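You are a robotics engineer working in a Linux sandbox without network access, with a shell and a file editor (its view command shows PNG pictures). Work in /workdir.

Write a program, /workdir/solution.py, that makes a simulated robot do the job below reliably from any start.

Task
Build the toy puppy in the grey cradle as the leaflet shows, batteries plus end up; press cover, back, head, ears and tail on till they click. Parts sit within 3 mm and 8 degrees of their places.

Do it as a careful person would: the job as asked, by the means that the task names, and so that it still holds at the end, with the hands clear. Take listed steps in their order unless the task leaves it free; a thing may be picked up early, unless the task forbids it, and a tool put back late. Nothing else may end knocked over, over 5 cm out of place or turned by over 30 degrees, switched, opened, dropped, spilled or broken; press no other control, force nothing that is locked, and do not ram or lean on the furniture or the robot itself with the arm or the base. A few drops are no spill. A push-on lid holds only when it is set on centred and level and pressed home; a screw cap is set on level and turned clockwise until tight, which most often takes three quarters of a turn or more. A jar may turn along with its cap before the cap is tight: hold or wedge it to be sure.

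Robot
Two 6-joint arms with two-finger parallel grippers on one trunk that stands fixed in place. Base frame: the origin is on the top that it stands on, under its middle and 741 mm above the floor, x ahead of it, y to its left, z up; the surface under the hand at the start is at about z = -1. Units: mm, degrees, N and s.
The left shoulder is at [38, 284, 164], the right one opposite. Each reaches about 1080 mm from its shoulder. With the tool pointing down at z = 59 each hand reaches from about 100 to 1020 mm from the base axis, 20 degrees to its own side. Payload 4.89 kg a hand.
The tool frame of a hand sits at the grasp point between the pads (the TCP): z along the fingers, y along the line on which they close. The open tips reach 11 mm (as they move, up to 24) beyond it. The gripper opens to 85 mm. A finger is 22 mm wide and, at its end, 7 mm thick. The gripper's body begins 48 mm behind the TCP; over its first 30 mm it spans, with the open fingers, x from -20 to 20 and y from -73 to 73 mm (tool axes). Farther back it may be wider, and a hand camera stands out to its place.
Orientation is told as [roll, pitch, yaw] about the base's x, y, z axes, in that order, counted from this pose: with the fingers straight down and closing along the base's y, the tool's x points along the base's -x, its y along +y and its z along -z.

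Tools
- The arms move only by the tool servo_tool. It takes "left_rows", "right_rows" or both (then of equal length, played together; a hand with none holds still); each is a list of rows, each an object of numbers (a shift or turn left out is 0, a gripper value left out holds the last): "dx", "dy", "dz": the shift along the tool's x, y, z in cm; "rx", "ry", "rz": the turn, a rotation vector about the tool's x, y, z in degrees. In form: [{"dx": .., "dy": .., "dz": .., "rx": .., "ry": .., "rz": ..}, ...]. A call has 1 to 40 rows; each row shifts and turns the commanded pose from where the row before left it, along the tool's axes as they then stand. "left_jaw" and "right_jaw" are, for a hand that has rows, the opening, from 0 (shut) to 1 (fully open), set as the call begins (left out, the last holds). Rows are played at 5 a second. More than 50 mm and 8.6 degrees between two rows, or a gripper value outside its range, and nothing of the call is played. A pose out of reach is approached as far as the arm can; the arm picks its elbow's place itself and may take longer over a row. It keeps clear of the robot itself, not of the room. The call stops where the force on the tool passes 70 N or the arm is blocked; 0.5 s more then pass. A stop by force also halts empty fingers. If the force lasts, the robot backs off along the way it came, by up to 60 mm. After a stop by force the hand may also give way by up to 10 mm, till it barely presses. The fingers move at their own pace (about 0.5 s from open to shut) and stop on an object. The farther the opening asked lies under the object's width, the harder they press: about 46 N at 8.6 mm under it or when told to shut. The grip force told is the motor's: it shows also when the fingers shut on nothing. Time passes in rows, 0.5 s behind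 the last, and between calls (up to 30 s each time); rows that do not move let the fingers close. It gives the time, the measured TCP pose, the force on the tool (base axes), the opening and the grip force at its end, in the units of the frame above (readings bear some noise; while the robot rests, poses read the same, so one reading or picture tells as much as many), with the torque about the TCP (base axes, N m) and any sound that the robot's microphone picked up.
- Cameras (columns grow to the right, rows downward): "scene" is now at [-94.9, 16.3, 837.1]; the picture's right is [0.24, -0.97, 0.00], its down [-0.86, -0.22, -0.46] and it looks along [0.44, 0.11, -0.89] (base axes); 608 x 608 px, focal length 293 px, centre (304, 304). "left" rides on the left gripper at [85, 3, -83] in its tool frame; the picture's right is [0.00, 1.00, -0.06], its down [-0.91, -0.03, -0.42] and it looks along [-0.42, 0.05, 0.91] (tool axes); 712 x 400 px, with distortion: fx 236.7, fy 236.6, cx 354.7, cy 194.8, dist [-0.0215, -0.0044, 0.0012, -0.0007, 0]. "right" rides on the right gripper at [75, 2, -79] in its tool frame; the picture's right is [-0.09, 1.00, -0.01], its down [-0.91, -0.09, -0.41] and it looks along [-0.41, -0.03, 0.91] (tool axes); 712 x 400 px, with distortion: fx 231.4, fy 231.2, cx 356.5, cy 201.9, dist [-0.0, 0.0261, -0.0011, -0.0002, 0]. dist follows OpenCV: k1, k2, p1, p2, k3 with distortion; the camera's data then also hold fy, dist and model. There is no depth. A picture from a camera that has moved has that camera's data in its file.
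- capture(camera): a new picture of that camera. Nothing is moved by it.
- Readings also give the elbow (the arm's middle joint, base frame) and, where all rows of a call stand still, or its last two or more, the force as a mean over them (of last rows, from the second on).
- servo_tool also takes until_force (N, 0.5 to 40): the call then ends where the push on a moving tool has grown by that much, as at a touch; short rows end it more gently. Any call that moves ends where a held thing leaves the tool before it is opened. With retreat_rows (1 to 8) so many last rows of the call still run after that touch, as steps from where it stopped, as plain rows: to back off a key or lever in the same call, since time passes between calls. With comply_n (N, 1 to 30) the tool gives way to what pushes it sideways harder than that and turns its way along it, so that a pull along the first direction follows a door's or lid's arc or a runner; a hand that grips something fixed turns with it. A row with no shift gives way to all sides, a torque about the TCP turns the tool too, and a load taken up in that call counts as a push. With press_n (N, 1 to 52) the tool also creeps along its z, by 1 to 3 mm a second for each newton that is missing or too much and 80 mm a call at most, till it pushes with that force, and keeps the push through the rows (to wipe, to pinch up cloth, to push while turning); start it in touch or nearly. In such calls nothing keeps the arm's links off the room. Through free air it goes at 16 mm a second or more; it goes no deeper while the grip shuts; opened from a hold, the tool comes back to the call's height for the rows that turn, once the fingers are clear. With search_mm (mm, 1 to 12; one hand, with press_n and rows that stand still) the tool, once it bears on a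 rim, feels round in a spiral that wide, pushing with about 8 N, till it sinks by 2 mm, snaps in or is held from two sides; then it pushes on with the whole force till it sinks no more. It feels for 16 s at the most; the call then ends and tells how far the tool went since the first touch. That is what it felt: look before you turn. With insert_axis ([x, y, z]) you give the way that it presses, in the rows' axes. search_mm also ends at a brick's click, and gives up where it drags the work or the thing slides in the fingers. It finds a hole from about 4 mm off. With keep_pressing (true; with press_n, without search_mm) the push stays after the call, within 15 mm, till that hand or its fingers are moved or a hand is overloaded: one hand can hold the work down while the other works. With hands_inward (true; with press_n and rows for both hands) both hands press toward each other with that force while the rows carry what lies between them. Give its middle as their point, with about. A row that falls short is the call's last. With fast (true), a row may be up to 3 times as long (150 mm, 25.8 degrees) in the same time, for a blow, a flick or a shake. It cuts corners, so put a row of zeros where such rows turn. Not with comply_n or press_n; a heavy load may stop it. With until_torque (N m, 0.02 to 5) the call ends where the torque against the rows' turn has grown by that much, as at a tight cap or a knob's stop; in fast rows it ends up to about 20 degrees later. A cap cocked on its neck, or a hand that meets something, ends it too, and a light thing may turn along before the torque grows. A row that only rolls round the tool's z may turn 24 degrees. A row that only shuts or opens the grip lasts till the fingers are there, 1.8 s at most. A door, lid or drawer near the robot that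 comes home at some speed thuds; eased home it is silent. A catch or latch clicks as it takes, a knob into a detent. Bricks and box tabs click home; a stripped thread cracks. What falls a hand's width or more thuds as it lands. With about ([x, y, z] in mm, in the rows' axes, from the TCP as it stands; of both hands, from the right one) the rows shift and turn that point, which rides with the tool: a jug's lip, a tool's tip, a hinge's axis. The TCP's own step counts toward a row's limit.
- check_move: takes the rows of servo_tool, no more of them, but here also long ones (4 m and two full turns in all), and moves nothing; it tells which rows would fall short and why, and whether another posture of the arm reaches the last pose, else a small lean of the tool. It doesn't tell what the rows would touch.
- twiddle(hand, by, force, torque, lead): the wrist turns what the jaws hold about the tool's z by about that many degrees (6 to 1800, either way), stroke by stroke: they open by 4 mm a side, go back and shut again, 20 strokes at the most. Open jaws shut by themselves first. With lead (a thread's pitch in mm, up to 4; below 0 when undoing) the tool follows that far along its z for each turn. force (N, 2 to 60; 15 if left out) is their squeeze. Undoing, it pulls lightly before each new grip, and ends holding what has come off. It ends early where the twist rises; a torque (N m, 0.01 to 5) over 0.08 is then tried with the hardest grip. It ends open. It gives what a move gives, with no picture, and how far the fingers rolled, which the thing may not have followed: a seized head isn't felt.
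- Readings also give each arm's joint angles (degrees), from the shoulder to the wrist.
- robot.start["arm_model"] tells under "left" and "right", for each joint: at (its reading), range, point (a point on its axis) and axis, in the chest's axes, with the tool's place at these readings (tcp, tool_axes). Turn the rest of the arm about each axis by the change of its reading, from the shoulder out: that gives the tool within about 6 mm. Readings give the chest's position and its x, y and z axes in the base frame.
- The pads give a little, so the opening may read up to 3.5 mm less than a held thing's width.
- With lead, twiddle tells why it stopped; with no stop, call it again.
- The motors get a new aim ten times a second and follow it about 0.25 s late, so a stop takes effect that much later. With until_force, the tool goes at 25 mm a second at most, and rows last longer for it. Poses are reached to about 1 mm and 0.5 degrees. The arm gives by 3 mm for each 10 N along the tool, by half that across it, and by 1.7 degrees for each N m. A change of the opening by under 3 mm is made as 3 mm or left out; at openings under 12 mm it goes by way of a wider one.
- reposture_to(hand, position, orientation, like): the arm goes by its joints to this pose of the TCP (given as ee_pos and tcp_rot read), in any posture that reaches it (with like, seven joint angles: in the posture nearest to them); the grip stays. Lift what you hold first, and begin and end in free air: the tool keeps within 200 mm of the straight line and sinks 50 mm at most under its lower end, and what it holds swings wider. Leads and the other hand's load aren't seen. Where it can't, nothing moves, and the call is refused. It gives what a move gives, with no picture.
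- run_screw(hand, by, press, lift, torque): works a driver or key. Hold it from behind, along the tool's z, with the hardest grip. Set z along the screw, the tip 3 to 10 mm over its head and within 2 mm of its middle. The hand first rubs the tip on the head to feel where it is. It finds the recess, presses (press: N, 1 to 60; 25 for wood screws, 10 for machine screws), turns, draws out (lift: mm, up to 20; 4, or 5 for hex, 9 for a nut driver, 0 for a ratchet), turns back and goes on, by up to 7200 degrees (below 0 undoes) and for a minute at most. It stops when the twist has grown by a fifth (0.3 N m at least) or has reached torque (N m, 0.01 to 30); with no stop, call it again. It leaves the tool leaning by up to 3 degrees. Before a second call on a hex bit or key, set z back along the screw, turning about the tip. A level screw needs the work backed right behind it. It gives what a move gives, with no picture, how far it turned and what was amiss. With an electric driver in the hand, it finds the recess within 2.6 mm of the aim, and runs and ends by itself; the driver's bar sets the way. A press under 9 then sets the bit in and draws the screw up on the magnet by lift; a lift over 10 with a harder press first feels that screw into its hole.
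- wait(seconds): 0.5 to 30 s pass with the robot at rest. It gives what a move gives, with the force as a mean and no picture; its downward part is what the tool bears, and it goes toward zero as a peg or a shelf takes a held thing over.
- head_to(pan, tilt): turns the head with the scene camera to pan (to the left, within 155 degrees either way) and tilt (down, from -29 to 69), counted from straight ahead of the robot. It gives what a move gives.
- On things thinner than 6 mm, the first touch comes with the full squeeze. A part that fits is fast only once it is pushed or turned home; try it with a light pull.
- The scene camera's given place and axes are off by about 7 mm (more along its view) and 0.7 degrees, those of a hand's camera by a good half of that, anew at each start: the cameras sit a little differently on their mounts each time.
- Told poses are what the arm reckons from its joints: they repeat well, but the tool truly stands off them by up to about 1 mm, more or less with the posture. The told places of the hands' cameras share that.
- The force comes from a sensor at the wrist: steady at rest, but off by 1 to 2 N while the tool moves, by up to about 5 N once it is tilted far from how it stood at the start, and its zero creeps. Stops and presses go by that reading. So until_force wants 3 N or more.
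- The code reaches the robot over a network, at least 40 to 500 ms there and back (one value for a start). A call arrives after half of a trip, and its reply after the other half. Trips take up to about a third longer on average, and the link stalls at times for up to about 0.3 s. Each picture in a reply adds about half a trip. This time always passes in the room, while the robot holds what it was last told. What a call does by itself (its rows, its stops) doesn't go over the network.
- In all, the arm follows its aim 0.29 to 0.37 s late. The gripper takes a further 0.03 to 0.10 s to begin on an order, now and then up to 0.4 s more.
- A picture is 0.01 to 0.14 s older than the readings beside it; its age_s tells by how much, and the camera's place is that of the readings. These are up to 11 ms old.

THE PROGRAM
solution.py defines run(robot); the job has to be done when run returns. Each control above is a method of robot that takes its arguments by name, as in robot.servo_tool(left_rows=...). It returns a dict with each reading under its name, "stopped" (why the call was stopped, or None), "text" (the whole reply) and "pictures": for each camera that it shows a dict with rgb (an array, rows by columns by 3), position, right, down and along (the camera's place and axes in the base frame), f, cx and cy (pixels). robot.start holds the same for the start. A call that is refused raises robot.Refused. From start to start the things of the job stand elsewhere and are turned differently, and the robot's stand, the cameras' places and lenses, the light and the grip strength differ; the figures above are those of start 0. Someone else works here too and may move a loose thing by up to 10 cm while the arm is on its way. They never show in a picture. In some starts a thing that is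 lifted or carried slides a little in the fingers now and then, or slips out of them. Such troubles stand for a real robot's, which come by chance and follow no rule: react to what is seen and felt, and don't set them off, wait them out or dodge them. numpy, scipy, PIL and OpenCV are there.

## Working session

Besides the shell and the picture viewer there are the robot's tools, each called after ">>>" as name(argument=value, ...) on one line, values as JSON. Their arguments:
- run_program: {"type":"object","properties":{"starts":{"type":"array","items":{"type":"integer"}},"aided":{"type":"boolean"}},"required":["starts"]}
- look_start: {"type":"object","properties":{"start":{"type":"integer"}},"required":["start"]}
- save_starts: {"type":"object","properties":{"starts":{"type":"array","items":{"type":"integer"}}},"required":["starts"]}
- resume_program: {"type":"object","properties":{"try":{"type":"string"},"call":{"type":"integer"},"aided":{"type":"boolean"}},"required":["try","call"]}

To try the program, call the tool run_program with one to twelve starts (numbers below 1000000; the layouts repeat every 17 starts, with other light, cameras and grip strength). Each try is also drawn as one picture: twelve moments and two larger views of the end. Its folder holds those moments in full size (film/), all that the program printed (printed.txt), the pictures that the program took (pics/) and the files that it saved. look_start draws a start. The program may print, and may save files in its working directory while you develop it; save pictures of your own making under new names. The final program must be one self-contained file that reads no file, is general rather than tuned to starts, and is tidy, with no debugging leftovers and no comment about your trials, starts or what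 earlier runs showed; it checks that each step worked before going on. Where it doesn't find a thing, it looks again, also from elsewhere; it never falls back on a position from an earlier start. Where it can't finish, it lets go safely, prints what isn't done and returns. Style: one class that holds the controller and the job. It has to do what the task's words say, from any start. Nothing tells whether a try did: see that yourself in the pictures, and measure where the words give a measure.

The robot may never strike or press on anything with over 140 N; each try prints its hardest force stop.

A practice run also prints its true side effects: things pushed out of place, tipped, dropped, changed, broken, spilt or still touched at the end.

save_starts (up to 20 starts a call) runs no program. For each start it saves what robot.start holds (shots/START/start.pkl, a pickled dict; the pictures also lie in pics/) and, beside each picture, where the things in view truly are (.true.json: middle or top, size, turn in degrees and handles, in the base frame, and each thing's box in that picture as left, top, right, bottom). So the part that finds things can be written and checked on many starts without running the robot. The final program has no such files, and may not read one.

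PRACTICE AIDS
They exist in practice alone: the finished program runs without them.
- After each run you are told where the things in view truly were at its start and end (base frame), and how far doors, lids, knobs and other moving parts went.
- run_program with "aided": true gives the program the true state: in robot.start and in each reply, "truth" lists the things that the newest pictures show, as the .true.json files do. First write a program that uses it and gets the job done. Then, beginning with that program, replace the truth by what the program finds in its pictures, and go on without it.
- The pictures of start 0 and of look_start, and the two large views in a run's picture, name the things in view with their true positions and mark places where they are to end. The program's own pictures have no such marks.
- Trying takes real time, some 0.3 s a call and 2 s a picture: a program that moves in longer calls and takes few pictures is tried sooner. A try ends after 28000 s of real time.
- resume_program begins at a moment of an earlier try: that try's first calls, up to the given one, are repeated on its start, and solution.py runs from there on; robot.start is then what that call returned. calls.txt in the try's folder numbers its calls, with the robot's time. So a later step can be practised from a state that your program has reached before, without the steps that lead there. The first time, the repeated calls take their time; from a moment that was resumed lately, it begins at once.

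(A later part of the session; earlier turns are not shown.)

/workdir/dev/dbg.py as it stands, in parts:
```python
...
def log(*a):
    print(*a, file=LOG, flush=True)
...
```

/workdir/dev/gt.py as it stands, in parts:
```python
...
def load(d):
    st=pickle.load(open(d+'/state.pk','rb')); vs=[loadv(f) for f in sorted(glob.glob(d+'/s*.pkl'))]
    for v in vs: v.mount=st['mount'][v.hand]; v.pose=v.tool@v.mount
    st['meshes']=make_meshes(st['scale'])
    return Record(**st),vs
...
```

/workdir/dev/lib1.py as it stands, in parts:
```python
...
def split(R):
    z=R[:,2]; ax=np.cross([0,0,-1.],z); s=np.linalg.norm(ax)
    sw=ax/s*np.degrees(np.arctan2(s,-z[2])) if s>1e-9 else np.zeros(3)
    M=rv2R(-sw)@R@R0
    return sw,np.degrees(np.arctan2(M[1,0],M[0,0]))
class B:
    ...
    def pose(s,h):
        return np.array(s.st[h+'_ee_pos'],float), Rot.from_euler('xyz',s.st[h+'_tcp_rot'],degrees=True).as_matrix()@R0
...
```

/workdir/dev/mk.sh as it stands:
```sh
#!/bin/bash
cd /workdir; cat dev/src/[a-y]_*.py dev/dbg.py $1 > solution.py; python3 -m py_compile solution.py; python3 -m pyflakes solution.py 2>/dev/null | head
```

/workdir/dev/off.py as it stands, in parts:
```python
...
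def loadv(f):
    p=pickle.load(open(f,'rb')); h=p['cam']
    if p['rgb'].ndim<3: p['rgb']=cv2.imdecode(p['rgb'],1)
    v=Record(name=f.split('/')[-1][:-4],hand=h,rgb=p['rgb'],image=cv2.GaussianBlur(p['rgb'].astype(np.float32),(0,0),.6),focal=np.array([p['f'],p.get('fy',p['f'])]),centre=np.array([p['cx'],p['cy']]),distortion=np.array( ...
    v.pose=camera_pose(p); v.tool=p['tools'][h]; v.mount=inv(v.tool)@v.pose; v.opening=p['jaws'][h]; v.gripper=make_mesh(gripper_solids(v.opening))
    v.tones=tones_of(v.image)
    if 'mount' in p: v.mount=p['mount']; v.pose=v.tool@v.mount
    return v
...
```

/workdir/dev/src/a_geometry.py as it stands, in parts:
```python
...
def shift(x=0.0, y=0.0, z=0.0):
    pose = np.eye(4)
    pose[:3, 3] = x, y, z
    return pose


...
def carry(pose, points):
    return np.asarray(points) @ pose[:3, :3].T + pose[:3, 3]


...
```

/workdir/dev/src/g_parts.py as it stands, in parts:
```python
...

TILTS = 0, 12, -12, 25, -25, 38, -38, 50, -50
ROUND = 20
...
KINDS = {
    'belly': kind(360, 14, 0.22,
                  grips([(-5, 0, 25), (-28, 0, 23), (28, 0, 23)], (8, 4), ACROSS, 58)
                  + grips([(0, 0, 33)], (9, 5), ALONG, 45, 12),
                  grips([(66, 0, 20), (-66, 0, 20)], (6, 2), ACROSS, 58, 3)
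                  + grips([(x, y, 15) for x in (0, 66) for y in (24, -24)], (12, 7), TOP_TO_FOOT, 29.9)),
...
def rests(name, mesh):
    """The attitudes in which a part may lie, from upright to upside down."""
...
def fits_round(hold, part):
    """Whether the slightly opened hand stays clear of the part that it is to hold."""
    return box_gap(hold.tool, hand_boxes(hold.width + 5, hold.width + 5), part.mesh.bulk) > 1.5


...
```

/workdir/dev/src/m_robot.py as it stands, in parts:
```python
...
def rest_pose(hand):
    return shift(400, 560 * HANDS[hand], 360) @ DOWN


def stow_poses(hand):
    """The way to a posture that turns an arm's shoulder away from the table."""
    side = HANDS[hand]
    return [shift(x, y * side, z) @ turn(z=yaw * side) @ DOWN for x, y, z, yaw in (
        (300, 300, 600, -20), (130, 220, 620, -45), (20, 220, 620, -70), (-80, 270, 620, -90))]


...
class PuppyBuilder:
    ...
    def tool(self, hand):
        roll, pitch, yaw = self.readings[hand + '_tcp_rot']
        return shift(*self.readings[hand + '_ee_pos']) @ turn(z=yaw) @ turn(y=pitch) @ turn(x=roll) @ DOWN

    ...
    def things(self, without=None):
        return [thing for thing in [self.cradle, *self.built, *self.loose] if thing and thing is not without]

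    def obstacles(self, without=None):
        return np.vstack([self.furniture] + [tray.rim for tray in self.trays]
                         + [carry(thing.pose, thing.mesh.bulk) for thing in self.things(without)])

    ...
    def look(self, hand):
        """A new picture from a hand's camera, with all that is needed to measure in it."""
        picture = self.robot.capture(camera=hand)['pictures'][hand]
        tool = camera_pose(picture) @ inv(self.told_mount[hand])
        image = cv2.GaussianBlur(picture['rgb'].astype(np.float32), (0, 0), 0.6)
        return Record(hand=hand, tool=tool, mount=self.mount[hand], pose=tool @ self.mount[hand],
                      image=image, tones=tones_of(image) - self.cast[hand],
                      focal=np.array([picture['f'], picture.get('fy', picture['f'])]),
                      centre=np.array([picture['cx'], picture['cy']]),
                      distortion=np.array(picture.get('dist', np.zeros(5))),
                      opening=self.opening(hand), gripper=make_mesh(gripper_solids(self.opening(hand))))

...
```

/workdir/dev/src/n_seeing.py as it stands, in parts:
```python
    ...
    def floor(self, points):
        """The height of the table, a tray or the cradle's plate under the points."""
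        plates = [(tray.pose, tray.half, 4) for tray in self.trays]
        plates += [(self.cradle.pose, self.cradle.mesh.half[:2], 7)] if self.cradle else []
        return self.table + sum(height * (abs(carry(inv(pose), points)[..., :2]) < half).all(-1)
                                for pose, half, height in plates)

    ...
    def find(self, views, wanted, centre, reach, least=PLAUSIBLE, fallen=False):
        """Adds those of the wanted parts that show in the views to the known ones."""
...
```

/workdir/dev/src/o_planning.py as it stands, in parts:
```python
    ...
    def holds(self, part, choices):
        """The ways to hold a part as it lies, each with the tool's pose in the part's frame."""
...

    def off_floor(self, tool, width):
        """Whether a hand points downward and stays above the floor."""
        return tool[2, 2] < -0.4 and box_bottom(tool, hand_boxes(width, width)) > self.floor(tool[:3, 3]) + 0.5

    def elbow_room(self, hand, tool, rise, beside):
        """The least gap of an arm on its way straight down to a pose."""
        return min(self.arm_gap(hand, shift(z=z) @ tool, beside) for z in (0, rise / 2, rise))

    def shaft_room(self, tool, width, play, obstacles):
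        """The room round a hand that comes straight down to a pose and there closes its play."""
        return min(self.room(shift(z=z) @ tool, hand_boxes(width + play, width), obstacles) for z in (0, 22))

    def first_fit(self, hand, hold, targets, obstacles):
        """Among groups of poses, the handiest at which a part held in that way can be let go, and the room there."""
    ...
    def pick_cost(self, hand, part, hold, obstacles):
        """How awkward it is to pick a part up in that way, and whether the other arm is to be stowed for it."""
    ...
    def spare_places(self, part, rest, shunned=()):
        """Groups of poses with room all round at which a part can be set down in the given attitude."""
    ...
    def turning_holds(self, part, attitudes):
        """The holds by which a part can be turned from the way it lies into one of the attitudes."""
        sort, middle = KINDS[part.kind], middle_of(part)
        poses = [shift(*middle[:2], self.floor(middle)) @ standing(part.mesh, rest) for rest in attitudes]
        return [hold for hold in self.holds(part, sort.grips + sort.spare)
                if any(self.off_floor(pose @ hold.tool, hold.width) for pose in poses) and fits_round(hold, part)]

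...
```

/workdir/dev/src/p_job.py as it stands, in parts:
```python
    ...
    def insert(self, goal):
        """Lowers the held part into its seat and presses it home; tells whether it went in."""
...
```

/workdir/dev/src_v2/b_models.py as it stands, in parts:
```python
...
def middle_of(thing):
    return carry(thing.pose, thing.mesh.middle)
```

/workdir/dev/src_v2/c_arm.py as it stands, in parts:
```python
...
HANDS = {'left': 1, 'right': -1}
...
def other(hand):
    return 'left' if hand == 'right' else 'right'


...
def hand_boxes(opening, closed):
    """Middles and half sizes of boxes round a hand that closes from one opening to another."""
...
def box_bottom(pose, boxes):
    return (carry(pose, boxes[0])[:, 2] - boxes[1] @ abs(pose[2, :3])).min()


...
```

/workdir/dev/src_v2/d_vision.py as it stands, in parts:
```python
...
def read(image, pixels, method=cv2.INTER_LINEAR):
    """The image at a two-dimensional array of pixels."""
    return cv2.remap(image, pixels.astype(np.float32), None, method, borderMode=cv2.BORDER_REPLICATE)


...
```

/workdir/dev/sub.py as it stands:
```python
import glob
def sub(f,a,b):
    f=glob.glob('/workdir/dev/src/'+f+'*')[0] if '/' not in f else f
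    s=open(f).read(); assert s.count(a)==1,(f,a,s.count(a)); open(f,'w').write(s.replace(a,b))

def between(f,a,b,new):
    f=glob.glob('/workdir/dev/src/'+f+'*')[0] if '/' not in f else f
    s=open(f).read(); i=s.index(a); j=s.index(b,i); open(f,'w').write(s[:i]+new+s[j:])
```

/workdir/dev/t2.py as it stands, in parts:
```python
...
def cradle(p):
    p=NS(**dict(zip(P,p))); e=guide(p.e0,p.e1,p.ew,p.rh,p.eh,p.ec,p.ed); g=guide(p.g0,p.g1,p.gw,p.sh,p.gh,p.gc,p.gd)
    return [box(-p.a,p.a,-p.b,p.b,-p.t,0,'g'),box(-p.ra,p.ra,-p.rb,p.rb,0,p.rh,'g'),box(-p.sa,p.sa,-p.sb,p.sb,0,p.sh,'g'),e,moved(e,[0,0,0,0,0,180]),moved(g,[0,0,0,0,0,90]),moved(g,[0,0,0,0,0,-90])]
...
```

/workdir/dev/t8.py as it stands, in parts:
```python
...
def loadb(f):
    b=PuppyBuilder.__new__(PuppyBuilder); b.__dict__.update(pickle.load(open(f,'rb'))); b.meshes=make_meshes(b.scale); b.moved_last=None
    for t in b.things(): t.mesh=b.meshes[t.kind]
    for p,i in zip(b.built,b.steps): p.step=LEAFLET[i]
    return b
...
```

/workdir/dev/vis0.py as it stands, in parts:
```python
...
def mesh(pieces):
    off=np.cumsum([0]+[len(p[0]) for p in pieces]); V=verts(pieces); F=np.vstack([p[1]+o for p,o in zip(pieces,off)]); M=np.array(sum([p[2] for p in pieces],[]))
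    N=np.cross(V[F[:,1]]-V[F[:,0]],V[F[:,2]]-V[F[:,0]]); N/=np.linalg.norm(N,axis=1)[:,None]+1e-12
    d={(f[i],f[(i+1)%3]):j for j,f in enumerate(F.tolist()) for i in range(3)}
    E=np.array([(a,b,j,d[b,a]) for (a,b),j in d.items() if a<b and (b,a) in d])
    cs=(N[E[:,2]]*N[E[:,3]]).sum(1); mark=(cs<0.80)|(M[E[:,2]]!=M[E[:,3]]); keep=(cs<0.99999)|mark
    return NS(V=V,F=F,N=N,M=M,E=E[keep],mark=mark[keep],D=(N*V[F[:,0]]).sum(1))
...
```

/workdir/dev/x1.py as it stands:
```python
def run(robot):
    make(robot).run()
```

>>> run_program(starts=[36,37,38,39,40,50], aided=true)

```text
start 36: the program ran to its end; ended at 2278 s after 773 calls; force stops 0; side effects: none; picture: runs/023_start36/film.png
truly, at the start (base frame, mm): belly shell middle [216.0, 340.0, 15.0], turned 90.0 degrees; tested gearbox middle [310.0, 245.0, 34.0], turned 3.0 degrees; green battery middle [444.0, -174.0, 19.0], turned 83.0 degrees; green battery middle [447.0, -212.0, 19.0], turned 99.0 degrees; left leg middle [234.0, -211.0, 33.0], turned 142.0 degrees; left leg middle [271.0, -279.0, 33.0], turned -2.0 degrees; right leg middle [319.0, -197.0, 33.0], turned -178.0 degrees; right leg middle [322.0, -281.0, 33.0], turned -168.0 degrees; red collar middle [429.0, -348.0, 0.0], turned -133.0 degrees; battery cover middle [440.0, -278.0, 5.0], turned -67.0 degrees; back shell middle [384.0, 331.0, 36.0], turned 79.0 degrees; puppy head middle [303.0, 408.0, 20.0], turned 115.0 degrees; brown ear middle [250.0, -349.0, 9.0], turned 20.0 degrees; brown ear middle [286.0, -346.0, 9.0], turned -91.0 degrees; puppy tail middle [380.0, -364.0, 18.0], turned -22.0 degrees; puppy leaflet middle [632.0, 5.0, 132.0], turned -79.0 degrees
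truly, at the end (base frame, mm): belly shell middle [322.0, 23.0, 58.0], turned -83.0 degrees; left leg middle [294.0, -28.0, 36.0], turned -84.0 degrees; left leg middle [282.0, 74.0, 37.0], turned -84.0 degrees; right leg middle [362.0, -20.0, 36.0], turned -84.0 degrees; right leg middle [350.0, 82.0, 37.0], turned -84.0 degrees; red collar middle [314.0, 77.0, 133.0], turned 25.0 degrees; back shell middle [322.0, 23.0, 109.0], turned -83.0 degrees; puppy head middle [514.0, 264.0, 20.0], turned -131.0 degrees; brown ear middle [250.0, -349.0, 9.0], turned 20.0 degrees; brown ear middle [286.0, -346.0, 9.0], turned -91.0 degrees; puppy tail middle [330.0, -39.0, 152.0], turned -84.0 degrees; body tray middle [310.0, 325.0, -3.0], turned -91.0 degrees
gearbox: it slipped out of the fingers; trying again
cover: it slipped out of the fingers; trying again
left leg: it slipped out of the fingers; trying again
tail: it slipped out of the fingers; trying again
head: it is no longer where it was; trying again
head: it slipped out of the fingers; trying again
GIVE UP head the head was not found
The puppy is built.

start 37: the program ran to its end; ended at 2498 s after 849 calls; force stops 0; side effects: none; picture: runs/023_start37/film.png
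truly, at the start (base frame, mm): belly shell middle [278.0, 450.0, 23.0], turned 82.0 degrees; tested gearbox middle [337.0, 361.0, 42.0], turned -19.0 degrees; green battery middle [387.0, -126.0, 28.0], turned -164.0 degrees; green battery middle [374.0, -167.0, 28.0], turned 42.0 degrees; left leg middle [302.0, -225.0, 41.0], turned -179.0 degrees; left leg middle [243.0, -231.0, 41.0], turned 42.0 degrees; right leg middle [298.0, -152.0, 41.0], turned 151.0 degrees; right leg middle [206.0, -171.0, 41.0], turned 49.0 degrees; red collar middle [407.0, -295.0, 8.0], turned 78.0 degrees; battery cover middle [394.0, -235.0, 13.0], turned 131.0 degrees; back shell middle [427.0, 384.0, 44.0], turned -103.0 degrees; puppy head middle [357.0, 466.0, 29.0], turned -66.0 degrees; brown ear middle [249.0, -282.0, 18.0], turned 135.0 degrees; puppy tail middle [319.0, -310.0, 26.0], turned 73.0 degrees; body tray middle [344.0, 413.0, 5.0], turned -109.0 degrees; limb tray middle [294.0, -230.0, 5.0], turned -82.0 degrees
truly, at the end (base frame, mm): belly shell middle [334.0, 110.0, 67.0], turned -93.0 degrees; left leg middle [298.0, 63.0, 45.0], turned -92.0 degrees; left leg middle [302.0, 166.0, 45.0], turned -92.0 degrees; right leg middle [367.0, 61.0, 45.0], turned -92.0 degrees; right leg middle [370.0, 164.0, 45.0], turned -92.0 degrees; red collar middle [336.0, 165.0, 143.0], turned 84.0 degrees; back shell middle [334.0, 110.0, 118.0], turned -93.0 degrees; puppy head middle [337.0, 176.0, 173.0], turned -93.0 degrees; brown ear middle [205.0, -307.0, 18.0], turned 72.0 degrees; brown ear middle [250.0, -283.0, 18.0], turned 135.0 degrees; puppy tail middle [331.0, 48.0, 161.0], turned -97.0 degrees; body tray middle [344.0, 412.0, 5.0], turned -109.0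 degrees
gearbox: it slipped out of the fingers; trying again
gearbox: it is no longer where it was; trying again
cover: it slipped out of the fingers; trying again
left leg: it slipped out of the fingers; trying again
left leg: the fingers did not close on it as they should; trying again
left leg: it is no longer where it was; trying again
tail: it slipped out of the fingers; trying again
head: it slipped out of the fingers; trying again
The puppy is built.

start 38: the program ran to its end; ended at 2664 s after 893 calls; force stops 0; side effects: none; picture: runs/023_start38/film.png
truly, at the start (base frame, mm): belly shell middle [274.0, -425.0, 20.0], turned 89.0 degrees; tested gearbox middle [346.0, -484.0, 39.0], turned 3.0 degrees; green battery middle [295.0, 347.0, 25.0], turned 55.0 degrees; green battery middle [319.0, 300.0, 25.0], turned -136.0 degrees; left leg middle [189.0, 196.0, 38.0], turned 113.0 degrees; right leg middle [216.0, 293.0, 38.0], turned 92.0 degrees; right leg middle [246.0, 240.0, 38.0], turned 146.0 degrees; red collar middle [380.0, 163.0, 5.0], turned -148.0 degrees; battery cover middle [349.0, 220.0, 10.0], turned 69.0 degrees; back shell middle [429.0, -412.0, 42.0], turned -95.0 degrees; puppy head middle [357.0, -350.0, 26.0], turned -105.0 degrees; brown ear middle [203.0, 107.0, 15.0], turned -22.0 degrees; brown ear middle [268.0, 140.0, 15.0], turned -125.0 degrees; puppy tail middle [309.0, 190.0, 23.0], turned -117.0 degrees; body tray middle [348.0, -426.0, 3.0], turned -89.0 degrees; puppy leaflet middle [625.0, 39.0, 119.0], turned -91.0 degrees
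truly, at the end (base frame, mm): belly shell middle [310.0, -84.0, 64.0], turned -83.0 degrees; left leg middle [270.0, -33.0, 42.0], turned -84.0 degrees; left leg middle [281.0, -135.0, 42.0], turned -83.0 degrees; right leg middle [349.0, -128.0, 42.0], turned -83.0 degrees; right leg middle [337.0, -27.0, 42.0], turned -83.0 degrees; red collar middle [304.0, -31.0, 139.0], turned -177.0 degrees; back shell middle [310.0, -84.0, 114.0], turned -83.0 degrees; puppy head middle [303.0, -20.0, 169.0], turned -84.0 degrees; brown ear middle [203.0, 107.0, 15.0], turned -22.0 degrees; brown ear middle [268.0, 140.0, 15.0], turned -125.0 degrees; puppy tail middle [438.0, 286.0, 4.0], turned 88.0 degrees; body tray middle [348.0, -426.0, 3.0], turned -89.0 degrees
gearbox: it slipped out of the fingers; trying again
cover: it slipped out of the fingers; trying again
left leg: it slipped out of the fingers; trying again
back: it is no longer where it was; trying again
tail: it slipped out of the fingers; trying again
tail: there is no way to grip it; trying again
tail: there is no way to grip it; trying again
tail: there is no way to grip it; trying again
tail: there is no way to grip it; trying again
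tail: there is no way to grip it; trying again
tail: there is no way to grip it; trying again
GIVE UP tail the tail could not be fitted
collar: it slipped out of the fingers; trying again
collar: the fingers did not close on it as they should; trying again
head: it slipped out of the fingers; trying again
The puppy is built.

start 39: the program ran to its end; ended at 2067 s after 742 calls; force stops 0; side effects: none; picture: runs/023_start39/film.png
truly, at the start (base frame, mm): belly shell middle [229.0, 354.0, 20.0], turned 81.0 degrees; tested gearbox middle [303.0, 288.0, 39.0], turned 165.0 degrees; green battery middle [433.0, -120.0, 24.0], turned 35.0 degrees; green battery middle [437.0, -163.0, 24.0], turned 139.0 degrees; left leg middle [370.0, -181.0, 38.0], turned -134.0 degrees; left leg middle [282.0, -219.0, 38.0], turned 147.0 degrees; right leg middle [368.0, -121.0, 38.0], turned 9.0 degrees; right leg middle [297.0, -122.0, 38.0], turned -121.0 degrees; red collar middle [443.0, -301.0, 4.0], turned -118.0 degrees; battery cover middle [451.0, -215.0, 9.0], turned -11.0 degrees; back shell middle [384.0, 325.0, 42.0], turned -93.0 degrees; puppy head middle [315.0, 399.0, 25.0], turned 87.0 degrees; brown ear middle [288.0, -279.0, 14.0], turned -21.0 degrees; brown ear middle [353.0, -267.0, 14.0], turned -56.0 degrees; puppy tail middle [394.0, -264.0, 23.0], turned -83.0 degrees; puppy leaflet middle [620.0, 34.0, 118.0], turned -87.0 degrees
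truly, at the end (base frame, mm): belly shell middle [272.0, 58.0, 66.0], turned -83.0 degrees; green battery middle [432.0, -105.0, 6.0], turned -100.0 degrees; left leg middle [229.0, 110.0, 43.0], turned -83.0 degrees; left leg middle [243.0, 4.0, 43.0], turned -84.0 degrees; right leg middle [315.0, 13.0, 43.0], turned -83.0 degrees; right leg middle [301.0, 119.0, 43.0], turned -83.0 degrees; red collar middle [443.0, -301.0, 4.0], turned -118.0 degrees; battery cover middle [420.0, -150.0, 19.0], turned -30.0 degrees; back shell middle [272.0, 58.0, 119.0], turned -83.0 degrees; puppy head middle [320.0, 400.0, 25.0], turned 99.0 degrees; brown ear middle [288.0, -279.0, 14.0], turned -21.0 degrees; brown ear middle [353.0, -267.0, 14.0], turned -56.0 degrees; puppy tail middle [394.0, -264.0, 23.0], turned -83.0 degrees; body tray middle [307.0, 342.0, 1.0], turned -92.0 degrees
belly: it slipped out of the fingers; trying again
battery: it slipped out of the fingers; trying again
battery: there is no way to grip it; trying again
battery: there is no way to grip it; trying again
battery: there is no way to grip it; trying again
battery: there is no way to grip it; trying again
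battery: there is no way to grip it; trying again
battery: there is no way to grip it; trying again
battery: there is no way to grip it; trying again
battery: there is no way to grip it; trying again
battery: there is no way to grip it; trying again
battery: there is no way to grip it; trying again
GIVE UP battery the battery could not be fitted
cover: it slipped out of the fingers; trying again
GIVE UP cover the cover could not be fitted
back: it slipped out of the fingers; trying again
The puppy is built.

start 40: the program ran to its end; ended at 2211 s after 720 calls; force stops 0; side effects: none; picture: runs/023_start40/film.png
truly, at the start (base frame, mm): belly shell middle [233.0, -436.0, 23.0], turned 108.0 degrees; tested gearbox middle [320.0, -467.0, 42.0], turned 10.0 degrees; green battery middle [304.0, 257.0, 28.0], turned -75.0 degrees; green battery middle [329.0, 212.0, 28.0], turned 153.0 degrees; left leg middle [149.0, 210.0, 41.0], turned 98.0 degrees; left leg middle [242.0, 171.0, 41.0], turned -25.0 degrees; right leg middle [219.0, 249.0, 41.0], turned -155.0 degrees; right leg middle [186.0, 113.0, 41.0], turned -59.0 degrees; red collar middle [391.0, 113.0, 7.0], turned -160.0 degrees; battery cover middle [367.0, 175.0, 12.0], turned 47.0 degrees; back shell middle [388.0, -412.0, 45.0], turned 95.0 degrees; puppy head middle [286.0, -335.0, 29.0], turned 161.0 degrees; brown ear middle [194.0, 38.0, 17.0], turned -137.0 degrees; brown ear middle [232.0, 64.0, 17.0], turned 154.0 degrees; puppy tail middle [300.0, 93.0, 26.0], turned 55.0 degrees; puppy leaflet middle [634.0, -121.0, 123.0], turned -90.0 degrees
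truly, at the end (base frame, mm): belly shell middle [309.0, -134.0, 68.0], turned -93.0 degrees; green battery middle [21.0, -253.0, 5.0], turned -59.0 degrees; left leg middle [277.0, -76.0, 46.0], turned -93.0 degrees; left leg middle [271.0, -182.0, 46.0], turned -93.0 degrees; right leg middle [348.0, -80.0, 46.0], turned -96.0 degrees; right leg middle [341.0, -186.0, 46.0], turned -94.0 degrees; red collar middle [391.0, 113.0, 7.0], turned -160.0 degrees; back shell middle [309.0, -134.0, 121.0], turned -93.0 degrees; puppy head middle [287.0, -353.0, 29.0], turned 166.0 degrees; brown ear middle [194.0, 38.0, 17.0], turned -137.0 degrees; brown ear middle [232.0, 64.0, 17.0], turned 154.0 degrees; puppy tail middle [300.0, 93.0, 26.0], turned 55.0 degrees; body tray middle [304.0, -428.0, 5.0], turned -83.0 degrees; toy bed middle [300.0, 778.0, 19.0], turned -94.0 degrees
belly: it slipped out of the fingers; trying again
belly: the fingers met something on their way down; trying again
battery: it slipped out of the fingers; trying again
GIVE UP battery the battery was not found
cover: it slipped out of the fingers; trying again
back: it is no longer where it was; trying again
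back: it slipped out of the fingers; trying again
The puppy is built.

start 50: the program ran to its end; ended at 3600 s after 896 calls; force stops 1, the hardest at 70 N; side effects: none; picture: runs/023_start50/film.png
truly, at the start (base frame, mm): belly shell middle [226.0, 416.0, 24.0], turned -79.0 degrees; tested gearbox middle [313.0, 373.0, 44.0], turned 12.0 degrees; green battery middle [322.0, -103.0, 29.0], turned 66.0 degrees; green battery middle [352.0, -120.0, 29.0], turned -57.0 degrees; left leg middle [174.0, -86.0, 43.0], turned 45.0 degrees; left leg middle [259.0, -83.0, 43.0], turned 84.0 degrees; right leg middle [162.0, -185.0, 43.0], turned 175.0 degrees; right leg middle [225.0, -177.0, 43.0], turned -129.0 degrees; red collar middle [345.0, -271.0, 7.0], turned 76.0 degrees; battery cover middle [355.0, -192.0, 13.0], turned -136.0 degrees; back shell middle [371.0, 481.0, 47.0], turned 106.0 degrees; brown ear middle [157.0, -263.0, 18.0], turned -12.0 degrees; brown ear middle [208.0, -223.0, 18.0], turned -80.0 degrees; puppy tail middle [271.0, -232.0, 27.0], turned 58.0 degrees
truly, at the end (base frame, mm): belly shell middle [292.0, 123.0, 71.0], turned -87.0 degrees; tested gearbox middle [447.0, 115.0, 17.0], turned 172.0 degrees; left leg middle [249.0, -42.0, 8.0], turned 86.0 degrees; left leg middle [252.0, 180.0, 48.0], turned -86.0 degrees; right leg middle [325.0, 184.0, 48.0], turned -87.0 degrees; right leg middle [331.0, 74.0, 48.0], turned -87.0 degrees; red collar middle [289.0, 182.0, 153.0], turned 10.0 degrees; back shell middle [292.0, 123.0, 126.0], turned -87.0 degrees; puppy head middle [453.0, 218.0, 26.0], turned 98.0 degrees; brown ear middle [157.0, -263.0, 18.0], turned -12.0 degrees; brown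 ear middle [208.0, -222.0, 18.0], turned -80.0 degrees; puppy tail middle [295.0, 55.0, 173.0], turned -88.0 degrees; body tray middle [304.0, 443.0, 4.0], turned -71.0 degrees
gearbox: it slipped out of the fingers; trying again
gearbox: the fingers met something on their way down; trying again
gearbox: there is no way to grip it; trying again
gearbox: there is no way to grip it; trying again
gearbox: there is no way to grip it; trying again
gearbox: there is no way to grip it; trying again
gearbox: there is no way to grip it; trying again
gearbox: there is no way to grip it; trying again
gearbox: there is no way to grip it; trying again
gearbox: there is no way to grip it; trying again
gearbox: there is no way to grip it; trying again
gearbox: there is no way to grip it; trying again
GIVE UP gearbox the gearbox could not be fitted
cover: it slipped out of the fingers; trying again
left leg: it slipped out of the fingers; trying again
left leg: there is no way to grip it; trying again
left leg: there is no way to grip it; trying again
left leg: there is no way to grip it; trying again
left leg: there is no way to grip it; trying again
left leg: there is no way to grip it; trying again
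left leg: there is no way to grip it; trying again
left leg: there is no way to grip it; trying again
left leg: there is no way to grip it; trying again
left leg: there is no way to grip it; trying again
left leg: there is no way to grip it; trying again
left leg: there is no way to grip it; trying again
left leg: there is no way to grip it; trying again
GIVE UP left leg the left leg could not be fitted
tail: it slipped out of the fingers; trying again
tail: the collar beside it has been moved; trying again
head: it slipped out of the fingers; trying again
head: there is no way to grip it; trying again
head: there is no way to grip it; trying again
head: there is no way to grip it; trying again
head: there is no way to grip it; trying again
head: there is no way to grip it; trying again
head: there is no way to grip it; trying again
head: there is no way to grip it; trying again
head: there is no way to grip it; trying again
head: there is no way to grip it; trying again
head: there is no way to grip it; trying again
head: there is no way to grip it; trying again
GIVE UP head the head could not be fitted
The puppy is built.
```

```bash
cd /workdir && cat > dev/t13.py <<'E'
__name__='x'; exec(open('/workdir/dev/t8.py').read())
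import re
for d in sys.argv[1:]:
    seen=set()
    for l in open(d+'/log.txt'):
        if l.startswith('STATE work'): k=' '.join(l.split()[2:-1]); n=l.split()[-1]
        if l.startswith('NOTE found'): note=' '.join(l.split())
        if 'no way to grip' in l and k not in seen:
            seen.add(k); b=loadb(f'{d}/state_{n}.pk'); print(d,n,note)
            for p in [p for p in b.loose if p.kind==k]:
                O=b.obstacles(p); H=list(b.holds(p,KINDS[k].grips+KINDS[k].spare)); H2=[h for h in H if fits_round(h,p)]
                H3=[h for h in H2 if b.shaft_room(p.pose@h.tool,h.width,5,O)>1]
                G=[max(b.elbow_room(a,p.pose@h.tool,115,stow_poses(other(a))[-1]) for a in HANDS) for h in H3]
                C=carry(p.pose,p.mesh.cloud); T=KDTree(C)
                near=sorted([(round(T.query(P)[0].min()),q) for q,P in [('leaflet',b.furniture)]+[('rim',t.rim) for t in b.trays]+[(t.kind,carry(t.pose,t.mesh.cloud)) for t in b.things(p)]])[:3]
                print('  scale %.2f low %.1f'%(b.scale,(C[:,2]-b.floor(C)).min()),'holds',len(H),len(H2),len(H3),sum(g>6 for g in G),near)
E
python3 dev/t13.py runs/023_*; grep -E "NOTE|TROUBLE|PLAN.*cover|TRACK cover" runs/023_start39/log.txt | grep -i cover | awk '{$1=$1};1' | cut -c1-160 | head -16
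```

```text
runs/023_start38 589 NOTE found collar [360. 179. 7.] up [ 0. -0. 1.] m 2.31 true [([361.0, 179.0, 5.0], 0)]
runs/023_start39 211 NOTE found left leg [ 404. -390. 35.] up [0. 0. 1.] m 2.51 true [([404.0, -390.0, 35.0], 0)]
runs/023_start50 137 NOTE found gearbox [446. 118. 18.] up [ 0. -1. 0.2] m 2.51 true [([446.0, 117.0, 17.0], 79)]
runs/023_start50 388 NOTE found left leg [249. -42. 8.] up [ 0. -1. -0.1] m 2.43 true [([249.0, -42.0, 8.0], 94)]
runs/023_start50 789 NOTE found head [453. 218. 26.] up [-0. 0. 1.] m 2.27 true [([453.0, 218.0, 26.0], 0)]
NOTE SET ['belly', 'battery', 'cover', 'back']
PLAN #283 t800 cpu242 cover [ 450.2 -214.6 -1.2] [ 0. 0. -10.9] right cost 1.2 [ 0. 0. 30.7] lean [0. 0.] yaw 180.0 w 41.5 open 59.5
TRACK cover first 1.10 best 1.30 stereo 1.05 1.09 [-0. 0.1 0.7] [-0. 0.7 -0.1]
NOTE DROP cover #298 [339. -79. 136.]
NOTE found cover [331. -61. 10.] up [-0.1 0.2 -1. ] m 1.62 true [([331.0, -61.0, 10.0], 167)]
PLAN #307 t858 cpu276 cover [330.9 -62.9 19.5] [-48.7 170.3 19.2] right cost 5.4 [-0. 16.2 -8.4] lean [179.5 0. ] yaw -90.0 w 23.9 open 41.9
NOTE found cover [165. -90. 5.] up [-0. 0. -1.] m 1.74 true [([165.0, -90.0, 5.0], 180)]
PLAN #331 t932 cpu305 cover [164.6 -89.7 15.3] [-128. 126.3 1.1] right cost 3.3 [-0. 12.6 -8.4] lean [-179.6 -0. ] yaw -90.0 w 23.9 open 41.9
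NOTE found cover [ 420. -150. 9.] up [ 0. -0. -1.] m 1.76 true [([420.0, -150.0, 9.0], 180)]
PLAN #355 t1003 cpu339 cover [ 419.5 -149.7 19.1] [-155. 91.3 -0.2] right cost 3.2 [-0. 12.4 -8.4] lean [179.8 -0. ] yaw 90.0 w 23.9 open 41.9
NOTE found cover [165. -90. 5.] up [-0. -0. -1.] m 1.66 true [([166.0, -90.0, 5.0], 180)]
PLAN #379 t1080 cpu367 cover [165.1 -89.6 15.3] [127.8 126.4 -0.8] right cost 3.2 [ 5. 0. -6.8] lean [ 0. -179.4] yaw 0.0 w 41.5 open 59.5
TRACK cover first 0.99 best 1.17 stereo 0.95 0.95 [ 0.8 0.2 -0.6] [0.1 1.1 0.4]
NOTE found cover [ 420. -150. 9.] up [-0. 0. -1.] m 1.71 true [([420.0, -150.0, 9.0], 180)]
PLAN #406 t1165 cpu394 cover [ 420. -150.1 19.1] [173.7 -46. -0.3] right cost 16.8 [-0. 29.2 -8.4] lean [-141.6 -0. ] yaw -90.0 w 23.9 open 41.9
NOTE found cover [ 420. -150. 20.] up [0. 1. 0.] m 1.53 true [([421.0, -151.0, 19.0], 90)]
```

```bash
cd /workdir && python3 - <<'E'
import sys; sys.path.insert(0,'dev')
from sub import *
sub('/workdir/dev/t13.py',"if l.startswith('NOTE found'): note","if l.startswith('NOTE found') and 'k' in dir() and k in l: note")
sub('/workdir/dev/t13.py',"print(d,n,note)\n","""print(d,n,note)
            if not any(p.kind==k for p in b.loose):
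                V=[loadv(f'{d}/{q}.pkl') for q in looks[-4:]]
                for v in V: v.tones=v.tones-b.cast[v.hand]
                b.find(V,[k],shift(*map(float,re.findall(r'-?[\\d.]+',note)[:3])),30,fallen=True)
            pickle.dump(b.__dict__,open('/tmp/%s_%s.pk'%(d[-2:],k[:4]),'wb'))
""")
sub('/workdir/dev/t13.py',"        if l.startswith('STATE work')","        if l.startswith('SURVEY '): looks=[]\n        if l.startswith('   look') and 'looks' in dir(): looks.append(l.split()[1])\n        if l.startswith('STATE work')")
E
python3 dev/t13.py runs/023_*;  grep -E "NOTE|TROUBLE|PLAN.*cover" runs/023_start39/log.txt | grep -i cover | awk '{$1=$1};1' | cut -c1-160 | sed -n 15,24p
```

```text
runs/023_start38 589 NOTE found tail [437. 93. 5.] up [ 0.2 1. -0.1] m 1.59 true [([438.0, 92.0, 4.0], 96)]
  scale 0.98 low 2.0 holds 282 221 141 102 [(25, 'rim'), (73, 'collar'), (73, 'leaflet')]
runs/023_start39 211 NOTE found battery [ 432. -106. 6.] up [1. 0. 0.] m 2.45 true [([432.0, -122.0, 24.0], 0), ([432.0, -107.0, 6.0], 90)]
  scale 1.04 low 0.1 holds 266 266 0 0 [(0, 'rim'), (75, 'leaflet'), (82, 'cradle')]
runs/023_start50 137 NOTE found gearbox [446. 118. 18.] up [ 0. -1. 0.2] m 2.51 true [([446.0, 117.0, 17.0], 79)]
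  scale 1.07 low -0.5 holds 336 136 0 0 [(4, 'leaflet'), (50, 'cradle'), (81, 'belly')]
runs/023_start50 388 NOTE found left leg [249. -42. 8.] up [ 0. -1. -0.1] m 2.43 true [([249.0, -42.0, 8.0], 94)]
  scale 1.07 low -1.2 holds 94 94 0 0 [(1, 'rim'), (34, 'cradle'), (69, 'belly')]
runs/023_start50 789 NOTE found head [453. 218. 26.] up [-0. 0. 1.] m 2.27 true [([453.0, 218.0, 26.0], 0)]
  scale 1.07 low -0.7 holds 160 160 0 0 [(2, 'leaflet'), (77, 'cradle'), (89, 'right leg')]
PLAN #430 t1232 cpu412 cover [ 425.1 -141.6 19.8] [ 87.9 -23. -23. ] right cost 0.3 [-0. 14.9 13.5] lean [-90. -0.] yaw -90.0 w 23.9 open 41.9
NOTE found cover [164. -89. 16.] up [0. 1. 0.] m 1.18 true [([164.0, -90.0, 15.0], 90)]
PLAN #454 t1299 cpu426 cover [163.7 -99.3 15.7] [ 1.4 126.6 126.6] right cost 0.5 [ 0. 14.9 13.5] lean [-90. 0.] yaw 90.0 w 23.9 open 41.9
NOTE found cover [ 420. -149. 20.] up [0. 1. 0.] m 1.62 true [([420.0, -150.0, 19.0], 90)]
PLAN #481 t1373 cpu446 cover [ 424.8 -140.5 19.8] [ 87.9 -22.9 -22.9] right cost 0.3 [-0. 14.9 13.5] lean [-90. -0.] yaw -90.0 w 23.9 open 41.9
NOTE found cover [165. -89. 16.] up [0. 1. 0.] m 1.19 true [([165.0, -89.0, 15.0], 90)]
PLAN #508 t1452 cpu463 cover [165. -98.6 15.7] [ 0.4 127.1 127.1] right cost 0.5 [ 0. 14.9 13.5] lean [-90. 0.] yaw 90.0 w 23.9 open 41.9
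NOTE found cover [ 420. -149. 20.] up [0. 1. 0.] m 1.55 true [([420.0, -150.0, 19.0], 90)]
PLAN #535 t1526 cpu485 cover [ 425. -140.5 19.8] [ 87.9 -22.7 -22.7] right cost 0.3 [-0. 14.9 13.5] lean [-90. -0.] yaw -90.0 w 23.9 open 41.9
NOTE found cover [165. -90. 16.] up [0. 1. 0.] m 1.16 true [([166.0, -90.0, 15.0], 90)]
```

```bash
cd /workdir && python3 - <<'E'
__name__='x'; exec(open('/workdir/dev/t8.py').read())
for f,k in (('runs/023_start39/state_430.pk','cover'),('runs/023_start39/state_454.pk','cover'),('runs/023_start39/state_331.pk','cover')):
    b=loadb(f); p=[p for p in b.loose if p.kind==k][0]; A=rests(k,p.mesh); O=b.obstacles(p)
    H=b.turning_holds(p,A[:1]) or b.turning_holds(p,A[:3]); C=[(b.pick_cost(a,p,h,O)[0],a,h) for h in H for a in HANDS]; C=[c for c in C if c[0]<99]
    T=list(b.spare_places(p,A[0]))
    print(p.pose[2].round(2),len(H),[(round(c[0],1),c[1],b.first_fit(c[1],c[2],T,O)[1]) for c in C[:8]],[(g[0][:2,3].round(),len(g)) for g in T])
b=loadb('runs/023_start50/state_137.pk'); print(b.furniture[[0,-15]],b.cradle.pose[:3,3])
for f in sorted(glob.glob('runs/023_start50/s*.pkl'))[:60]:
    t=[t for t in pickle.load(open(f,'rb'))['truth'] if 'leaflet' in t['name']]
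    if t: print(t); break
E
grep -E "NOTE|TROUBLE|PLAN" runs/023_start38/log.txt | grep -i tail | awk '{$1=$1};1' | cut -c1-160 | sed -n 3,16p; grep -B12 "STATE work gearbox 137" runs/023_start50/log.txt | grep look
```

```text
[ 0.    1.    0.   19.75] 37 [(np.float64(6.1), 'left', 0), (np.float64(6.1), 'right', 0), (np.float64(6.1), 'left', 0), (np.float64(6.1), 'right', 0), (np.float64(6.1), 'left', 0), (np.float64(6.1), 'right', 0), (np.float64(1.7), 'left', 0), (np.float64(1.7), 'right', 0)] [(array([ 420., -150.]), 9), (array([165., -90.]), 12), (array([420., 135.]), 12), (array([165., -15.]), 12)]
[ 0.    1.    0.   15.75] 37 [(np.float64(1.7), 'left', 0), (np.float64(1.7), 'right', 0), (np.float64(2.7), 'left', 0), (np.float64(2.7), 'right', 0), (np.float64(1.4), 'left', 0), (np.float64(1.4), 'right', 0), (np.float64(2.5), 'left', 0), (np.float64(2.5), 'right', 0)] [(array([165., -90.]), 12), (array([ 420., -150.]), 9), (array([420., 135.]), 12), (array([165., -15.]), 12)]
[-0.01  0.01 -1.   15.27] 54 [(np.float64(15.0), 'left', 0), (np.float64(8.3), 'left', 0), (np.float64(9.5), 'left', 0), (np.float64(7.7), 'left', 0), (np.float64(15.1), 'left', 0), (np.float64(6.2), 'left', 0), (np.float64(9.6), 'left', 0), (np.float64(6.4), 'left', 0)] [(array([165., -90.]), 12), (array([ 420., -150.]), 9), (array([420., 135.]), 12), (array([165., -15.]), 12)]
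[[ 532.79 -211.57    6.13]
 [ 463.21  283.57    6.13]] [291.87 122.71   6.13]
[{'name': 'puppy leaflet', 'centre': [593.0, 49.0, 127.0], 'size': [409.0, 188.0, 258.0], 'yaw': -81.0, 'tilt': 0, 'foot_top_z': [-2.0, 256.0]}]
NOTE DROP tail #532 [307. 193. 227.]
NOTE found tail [360. 201. 9.] up [-0.1 1. -0.1] m 1.71 true [([362.0, 200.0, 8.0], 105)]
PLAN #541 t1569 cpu309 tail [343.4 184.1 12.3] [ 29.9 114.1 94.9] left cost 8.0 [ 3.6 20.6 5.7] lean [-96.9 17.1] yaw 80.0 w 17.2 open 29.2
NOTE found tail [437. 93. 5.] up [ 0.2 1. -0.1] m 1.59 true [([438.0, 92.0, 4.0], 96)]
NOTE found tail [437. 93. 5.] up [ 0. 1. -0.1] m 1.51 true [([438.0, 92.0, 4.0], 96)]
PLAN #597 t1717 cpu344 tail [455.2 78.5 7.1] [ 55.1 -95.4 -86. ] left cost 5.8 [ 3.7 20.7 6.8] lean [-94.1 16.6] yaw 80.0 w 17.2 open 35.2
NOTE found tail [434. 285. 4.] up [ 0.2 1. -0.1] m 1.43 true [([435.0, 285.0, 4.0], 96)]
NOTE found tail [434. 285. 5.] up [ 0.1 1. -0.1] m 1.59 true [([435.0, 285.0, 4.0], 96)]
PLAN #629 t1807 cpu365 tail [456.9 281. 7.9] [ 70.5 -75.8 -64.9] left cost 4.1 [ 3.6 20.7 6.7] lean [-94.4 16.6] yaw 80.0 w 17.2 open 35.2
NOTE found tail [450. 405. 5.] up [ 0.2 1. -0.1] m 1.55 true [([452.0, 406.0, 4.0], 96)]
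NOTE found tail [450. 405. 5.] up [ 0.2 1. -0.1] m 1.64 true [([452.0, 406.0, 4.0], 96)]
NOTE found tail [450. 405. 5.] up [ 0.2 1. -0.1] m 1.58 true [([452.0, 406.0, 4.0], 96)]
NOTE found tail [450. 405. 5.] up [ 0.1 1. -0.1] m 1.79 true [([452.0, 406.0, 4.0], 96)]
NOTE found tail [450. 405. 5.] up [ 0. 1. -0.1] m 1.49 true [([452.0, 406.0, 4.0], 96)]
   look s050 left #131
   look s051 left #133
   look s052 left #135
   look s053 left #137
```

```bash
cd /workdir && python3 - <<'E'
__name__='x'; exec(open('/workdir/dev/t8.py').read())
for f,k in (('runs/023_start39/state_454.pk','cover'),):
    b=loadb(f); p=[p for p in b.loose if p.kind==k][0]; A=rests(k,p.mesh); O=b.obstacles(p)
    H=b.turning_holds(p,A[:1]); T=list(b.spare_places(p,A[0]))
    print(Counter((round(np.degrees(np.arccos(-(p.pose@h.tool)[2,2]))),a,bool(b.pick_cost(a,p,h,O)[0]<99),bool(b.first_fit(a,h,T,O)[1])) for h in H for a in HANDS))
E
```

```text
Counter({(50, 'left', False, True): 21, (50, 'right', False, True): 20, (38, 'left', False, False): 10, (38, 'right', False, False): 10, (38, 'left', True, False): 5, (38, 'right', True, False): 5, (50, 'right', False, False): 2, (50, 'left', False, False): 1})
```

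```bash
cd /workdir && python3 - <<'E'
__name__='x'; exec(open('/workdir/dev/t8.py').read())
for f,k in (('runs/023_start39/state_454.pk','cover'),):
    b=loadb(f); p=[p for p in b.loose if p.kind==k][0]; A=rests(k,p.mesh); O=b.obstacles(p)
    H=b.turning_holds(p,A[:1]); T=list(b.spare_places(p,A[0]))
    h=[h for h in H if b.pick_cost('left',p,h,O)[0]<99][0]
    print(b.table,b.floor(middle_of(p)),middle_of(p),h.tool.round(2))
    for g in T[:3]:
      print([(int(b.off_floor(t@h.tool,h.width)),*[round(b.elbow_room(a,t@h.tool,90,rest_pose(other(a))),0) for a in HANDS],round(b.shaft_room(t@h.tool,h.width,7,O),1)) for t in g].__repr__().replace('np.float64','').replace('np.float32','').replace('(','').replace('.0)','').replace(',',''))
E
```

```text
-4.914182647876501 -4.914182647876501 [163.94 -89.44  15.75] [[-0.   -1.   -0.    0.  ]
 [-0.62  0.   -0.79 27.32]
 [ 0.79  0.   -0.62 25.1 ]
 [ 0.    0.    0.    1.  ]]
[1 -24 -8 2.2)) 1 -36 -14 2.2)) 1 -87 -88 2.2)) 1 -97 -22 2.2)) 1 2 -35 2.2)) 1 -73 -inf 2.2)) 1 -130 -123 2.2)) 1 -21 -12 0) 1 43 43 0) 1 5 29 0) 1 -63 -30 0) 1 -95 -95 0)]
[1 -31 14 0) 1 -96 -70 0) 1 -79 -39 0) 1 -82 -25 0) 1 -48 -30 0) 1 7 35 0) 1 -34 -31 0) 1 -60 -60 0) 1 -49 -49 0)]
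[1 35 27 0) 1 -14 -5 0) 1 -34 -87 0) 1 -43 -81 0) 1 -61 -61 0) 1 -57 -44 0) 1 21 -8 0) 1 12 12 0) 1 -57 -57 0) 1 -62 -62 0) 1 -59 -59 0) 1 16 -30 0)]
```

```bash
cd /workdir && python3 - <<'E'
import sys; sys.path.insert(0,'dev')
from sub import *
sub('g_','38, -38, 50, -50','38, -38, 45, -45, 52, -52')
sub('o_','''                if any(self.off_floor(pose @ hold.tool, hold.width) for pose in poses) and fits_round(hold, part)]''','''                if any(self.off_floor(pose @ hold.tool, hold.width, 47) for pose in poses) and fits_round(hold, part)]''')
between('o_','    def off_floor(','    def elbow_room(','''    def off_floor(self, tool, width, lean=66):
        """Whether a hand leans no more than that and stays above the floor."""
        return (-tool[2, 2] > np.cos(np.radians(lean))
                and box_bottom(tool, hand_boxes(width, width)) > self.floor(tool[:3, 3]) + 0.5)

''')
E
(timeout 400 python3 dev/t11.py 2 8 belly back > /tmp/m1.txt 2>&1 &) ; timeout 400 python3 dev/t11.py 2 6 cover tail ear > /tmp/m2.txt 2>&1; while pgrep -f t11.py >/dev/null; do sleep 2; done; cat /tmp/m1.txt /tmp/m2.txt; bash dev/mk.sh dev/x1.py
```

```text
belly 0 [0. 0. 1.] NONE . . . . . . . 16s
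belly 1 [1. 0. 0.] 0. 0. 10. 0. 10. 0. 10. 0. 31s
belly 2 [-1.  0.  0.] 20. 20. 0. 20. 0. 0. 0. 0. 29s
belly 3 [0. 1. 0.] 30. 30. n30. 0. 30. 0. 0. 30. 37s
belly 4 [ 0. -1.  0.] 40. 0. 40. 40. 0. 40. 40. 40. 21s
belly 5 [ 0.  -0.2 -1. ] 10. 10. 510. 10. 10. 10. 10. 20. 76s
belly 6 [ 0.  0. -1.] 10. 10. 10. 10. 10. 10. 20. 10. 76s
back 0 [0. 0. 1.] . . . . . . . . 2s
back 1 [1. 0. 0.] 0. 0. 0. 0. 0. 0. 0. 0. 7s
back 2 [-1.  0.  0.] 0. 0. 0. 0. 0. 0. 0. 0. 7s
back 3 [0. 1. 0.] 30. 0. 0. 30. 30. 30. 0. 0. 14s
back 4 [ 0. -1.  0.] 0. 40. 0. 0. 40. 40. 0. 0. 13s
cover 0 [0. 0. 1.] . . . . . . 4s
cover 1 [1. 0. 0.] 10. 10. 10. 10. 10. 10. 22s
cover 2 [0. 1. 0.] 20. 0. 20. 20. 0. 0. 20s
cover 3 [ 0.  0. -1.] 20. 320. 320. 310. 10. 10. 64s
tail 0 [0. 0. 1.] . . . . . . 3s
tail 3 [ 0.2  1.  -0.1] 0. 30. 30. 0. 0. 30. 6s
tail 5 [ 0.2 -1.  -0.1] 0. 0. 0. 0. 50. 0. 4s
ear 0 [0. 0. 1.] . . . . . . 5s
ear 1 [1. 0. 0.] 0. 0. 10. 10. 0. 0. 12s
ear 2 [0. 1. 0.] 20. 0. 0. 0. 20. 20. 11s
ear 3 [ 0.  0. -1.] 20. 10. 10. 20. 10. 20. 14s
```

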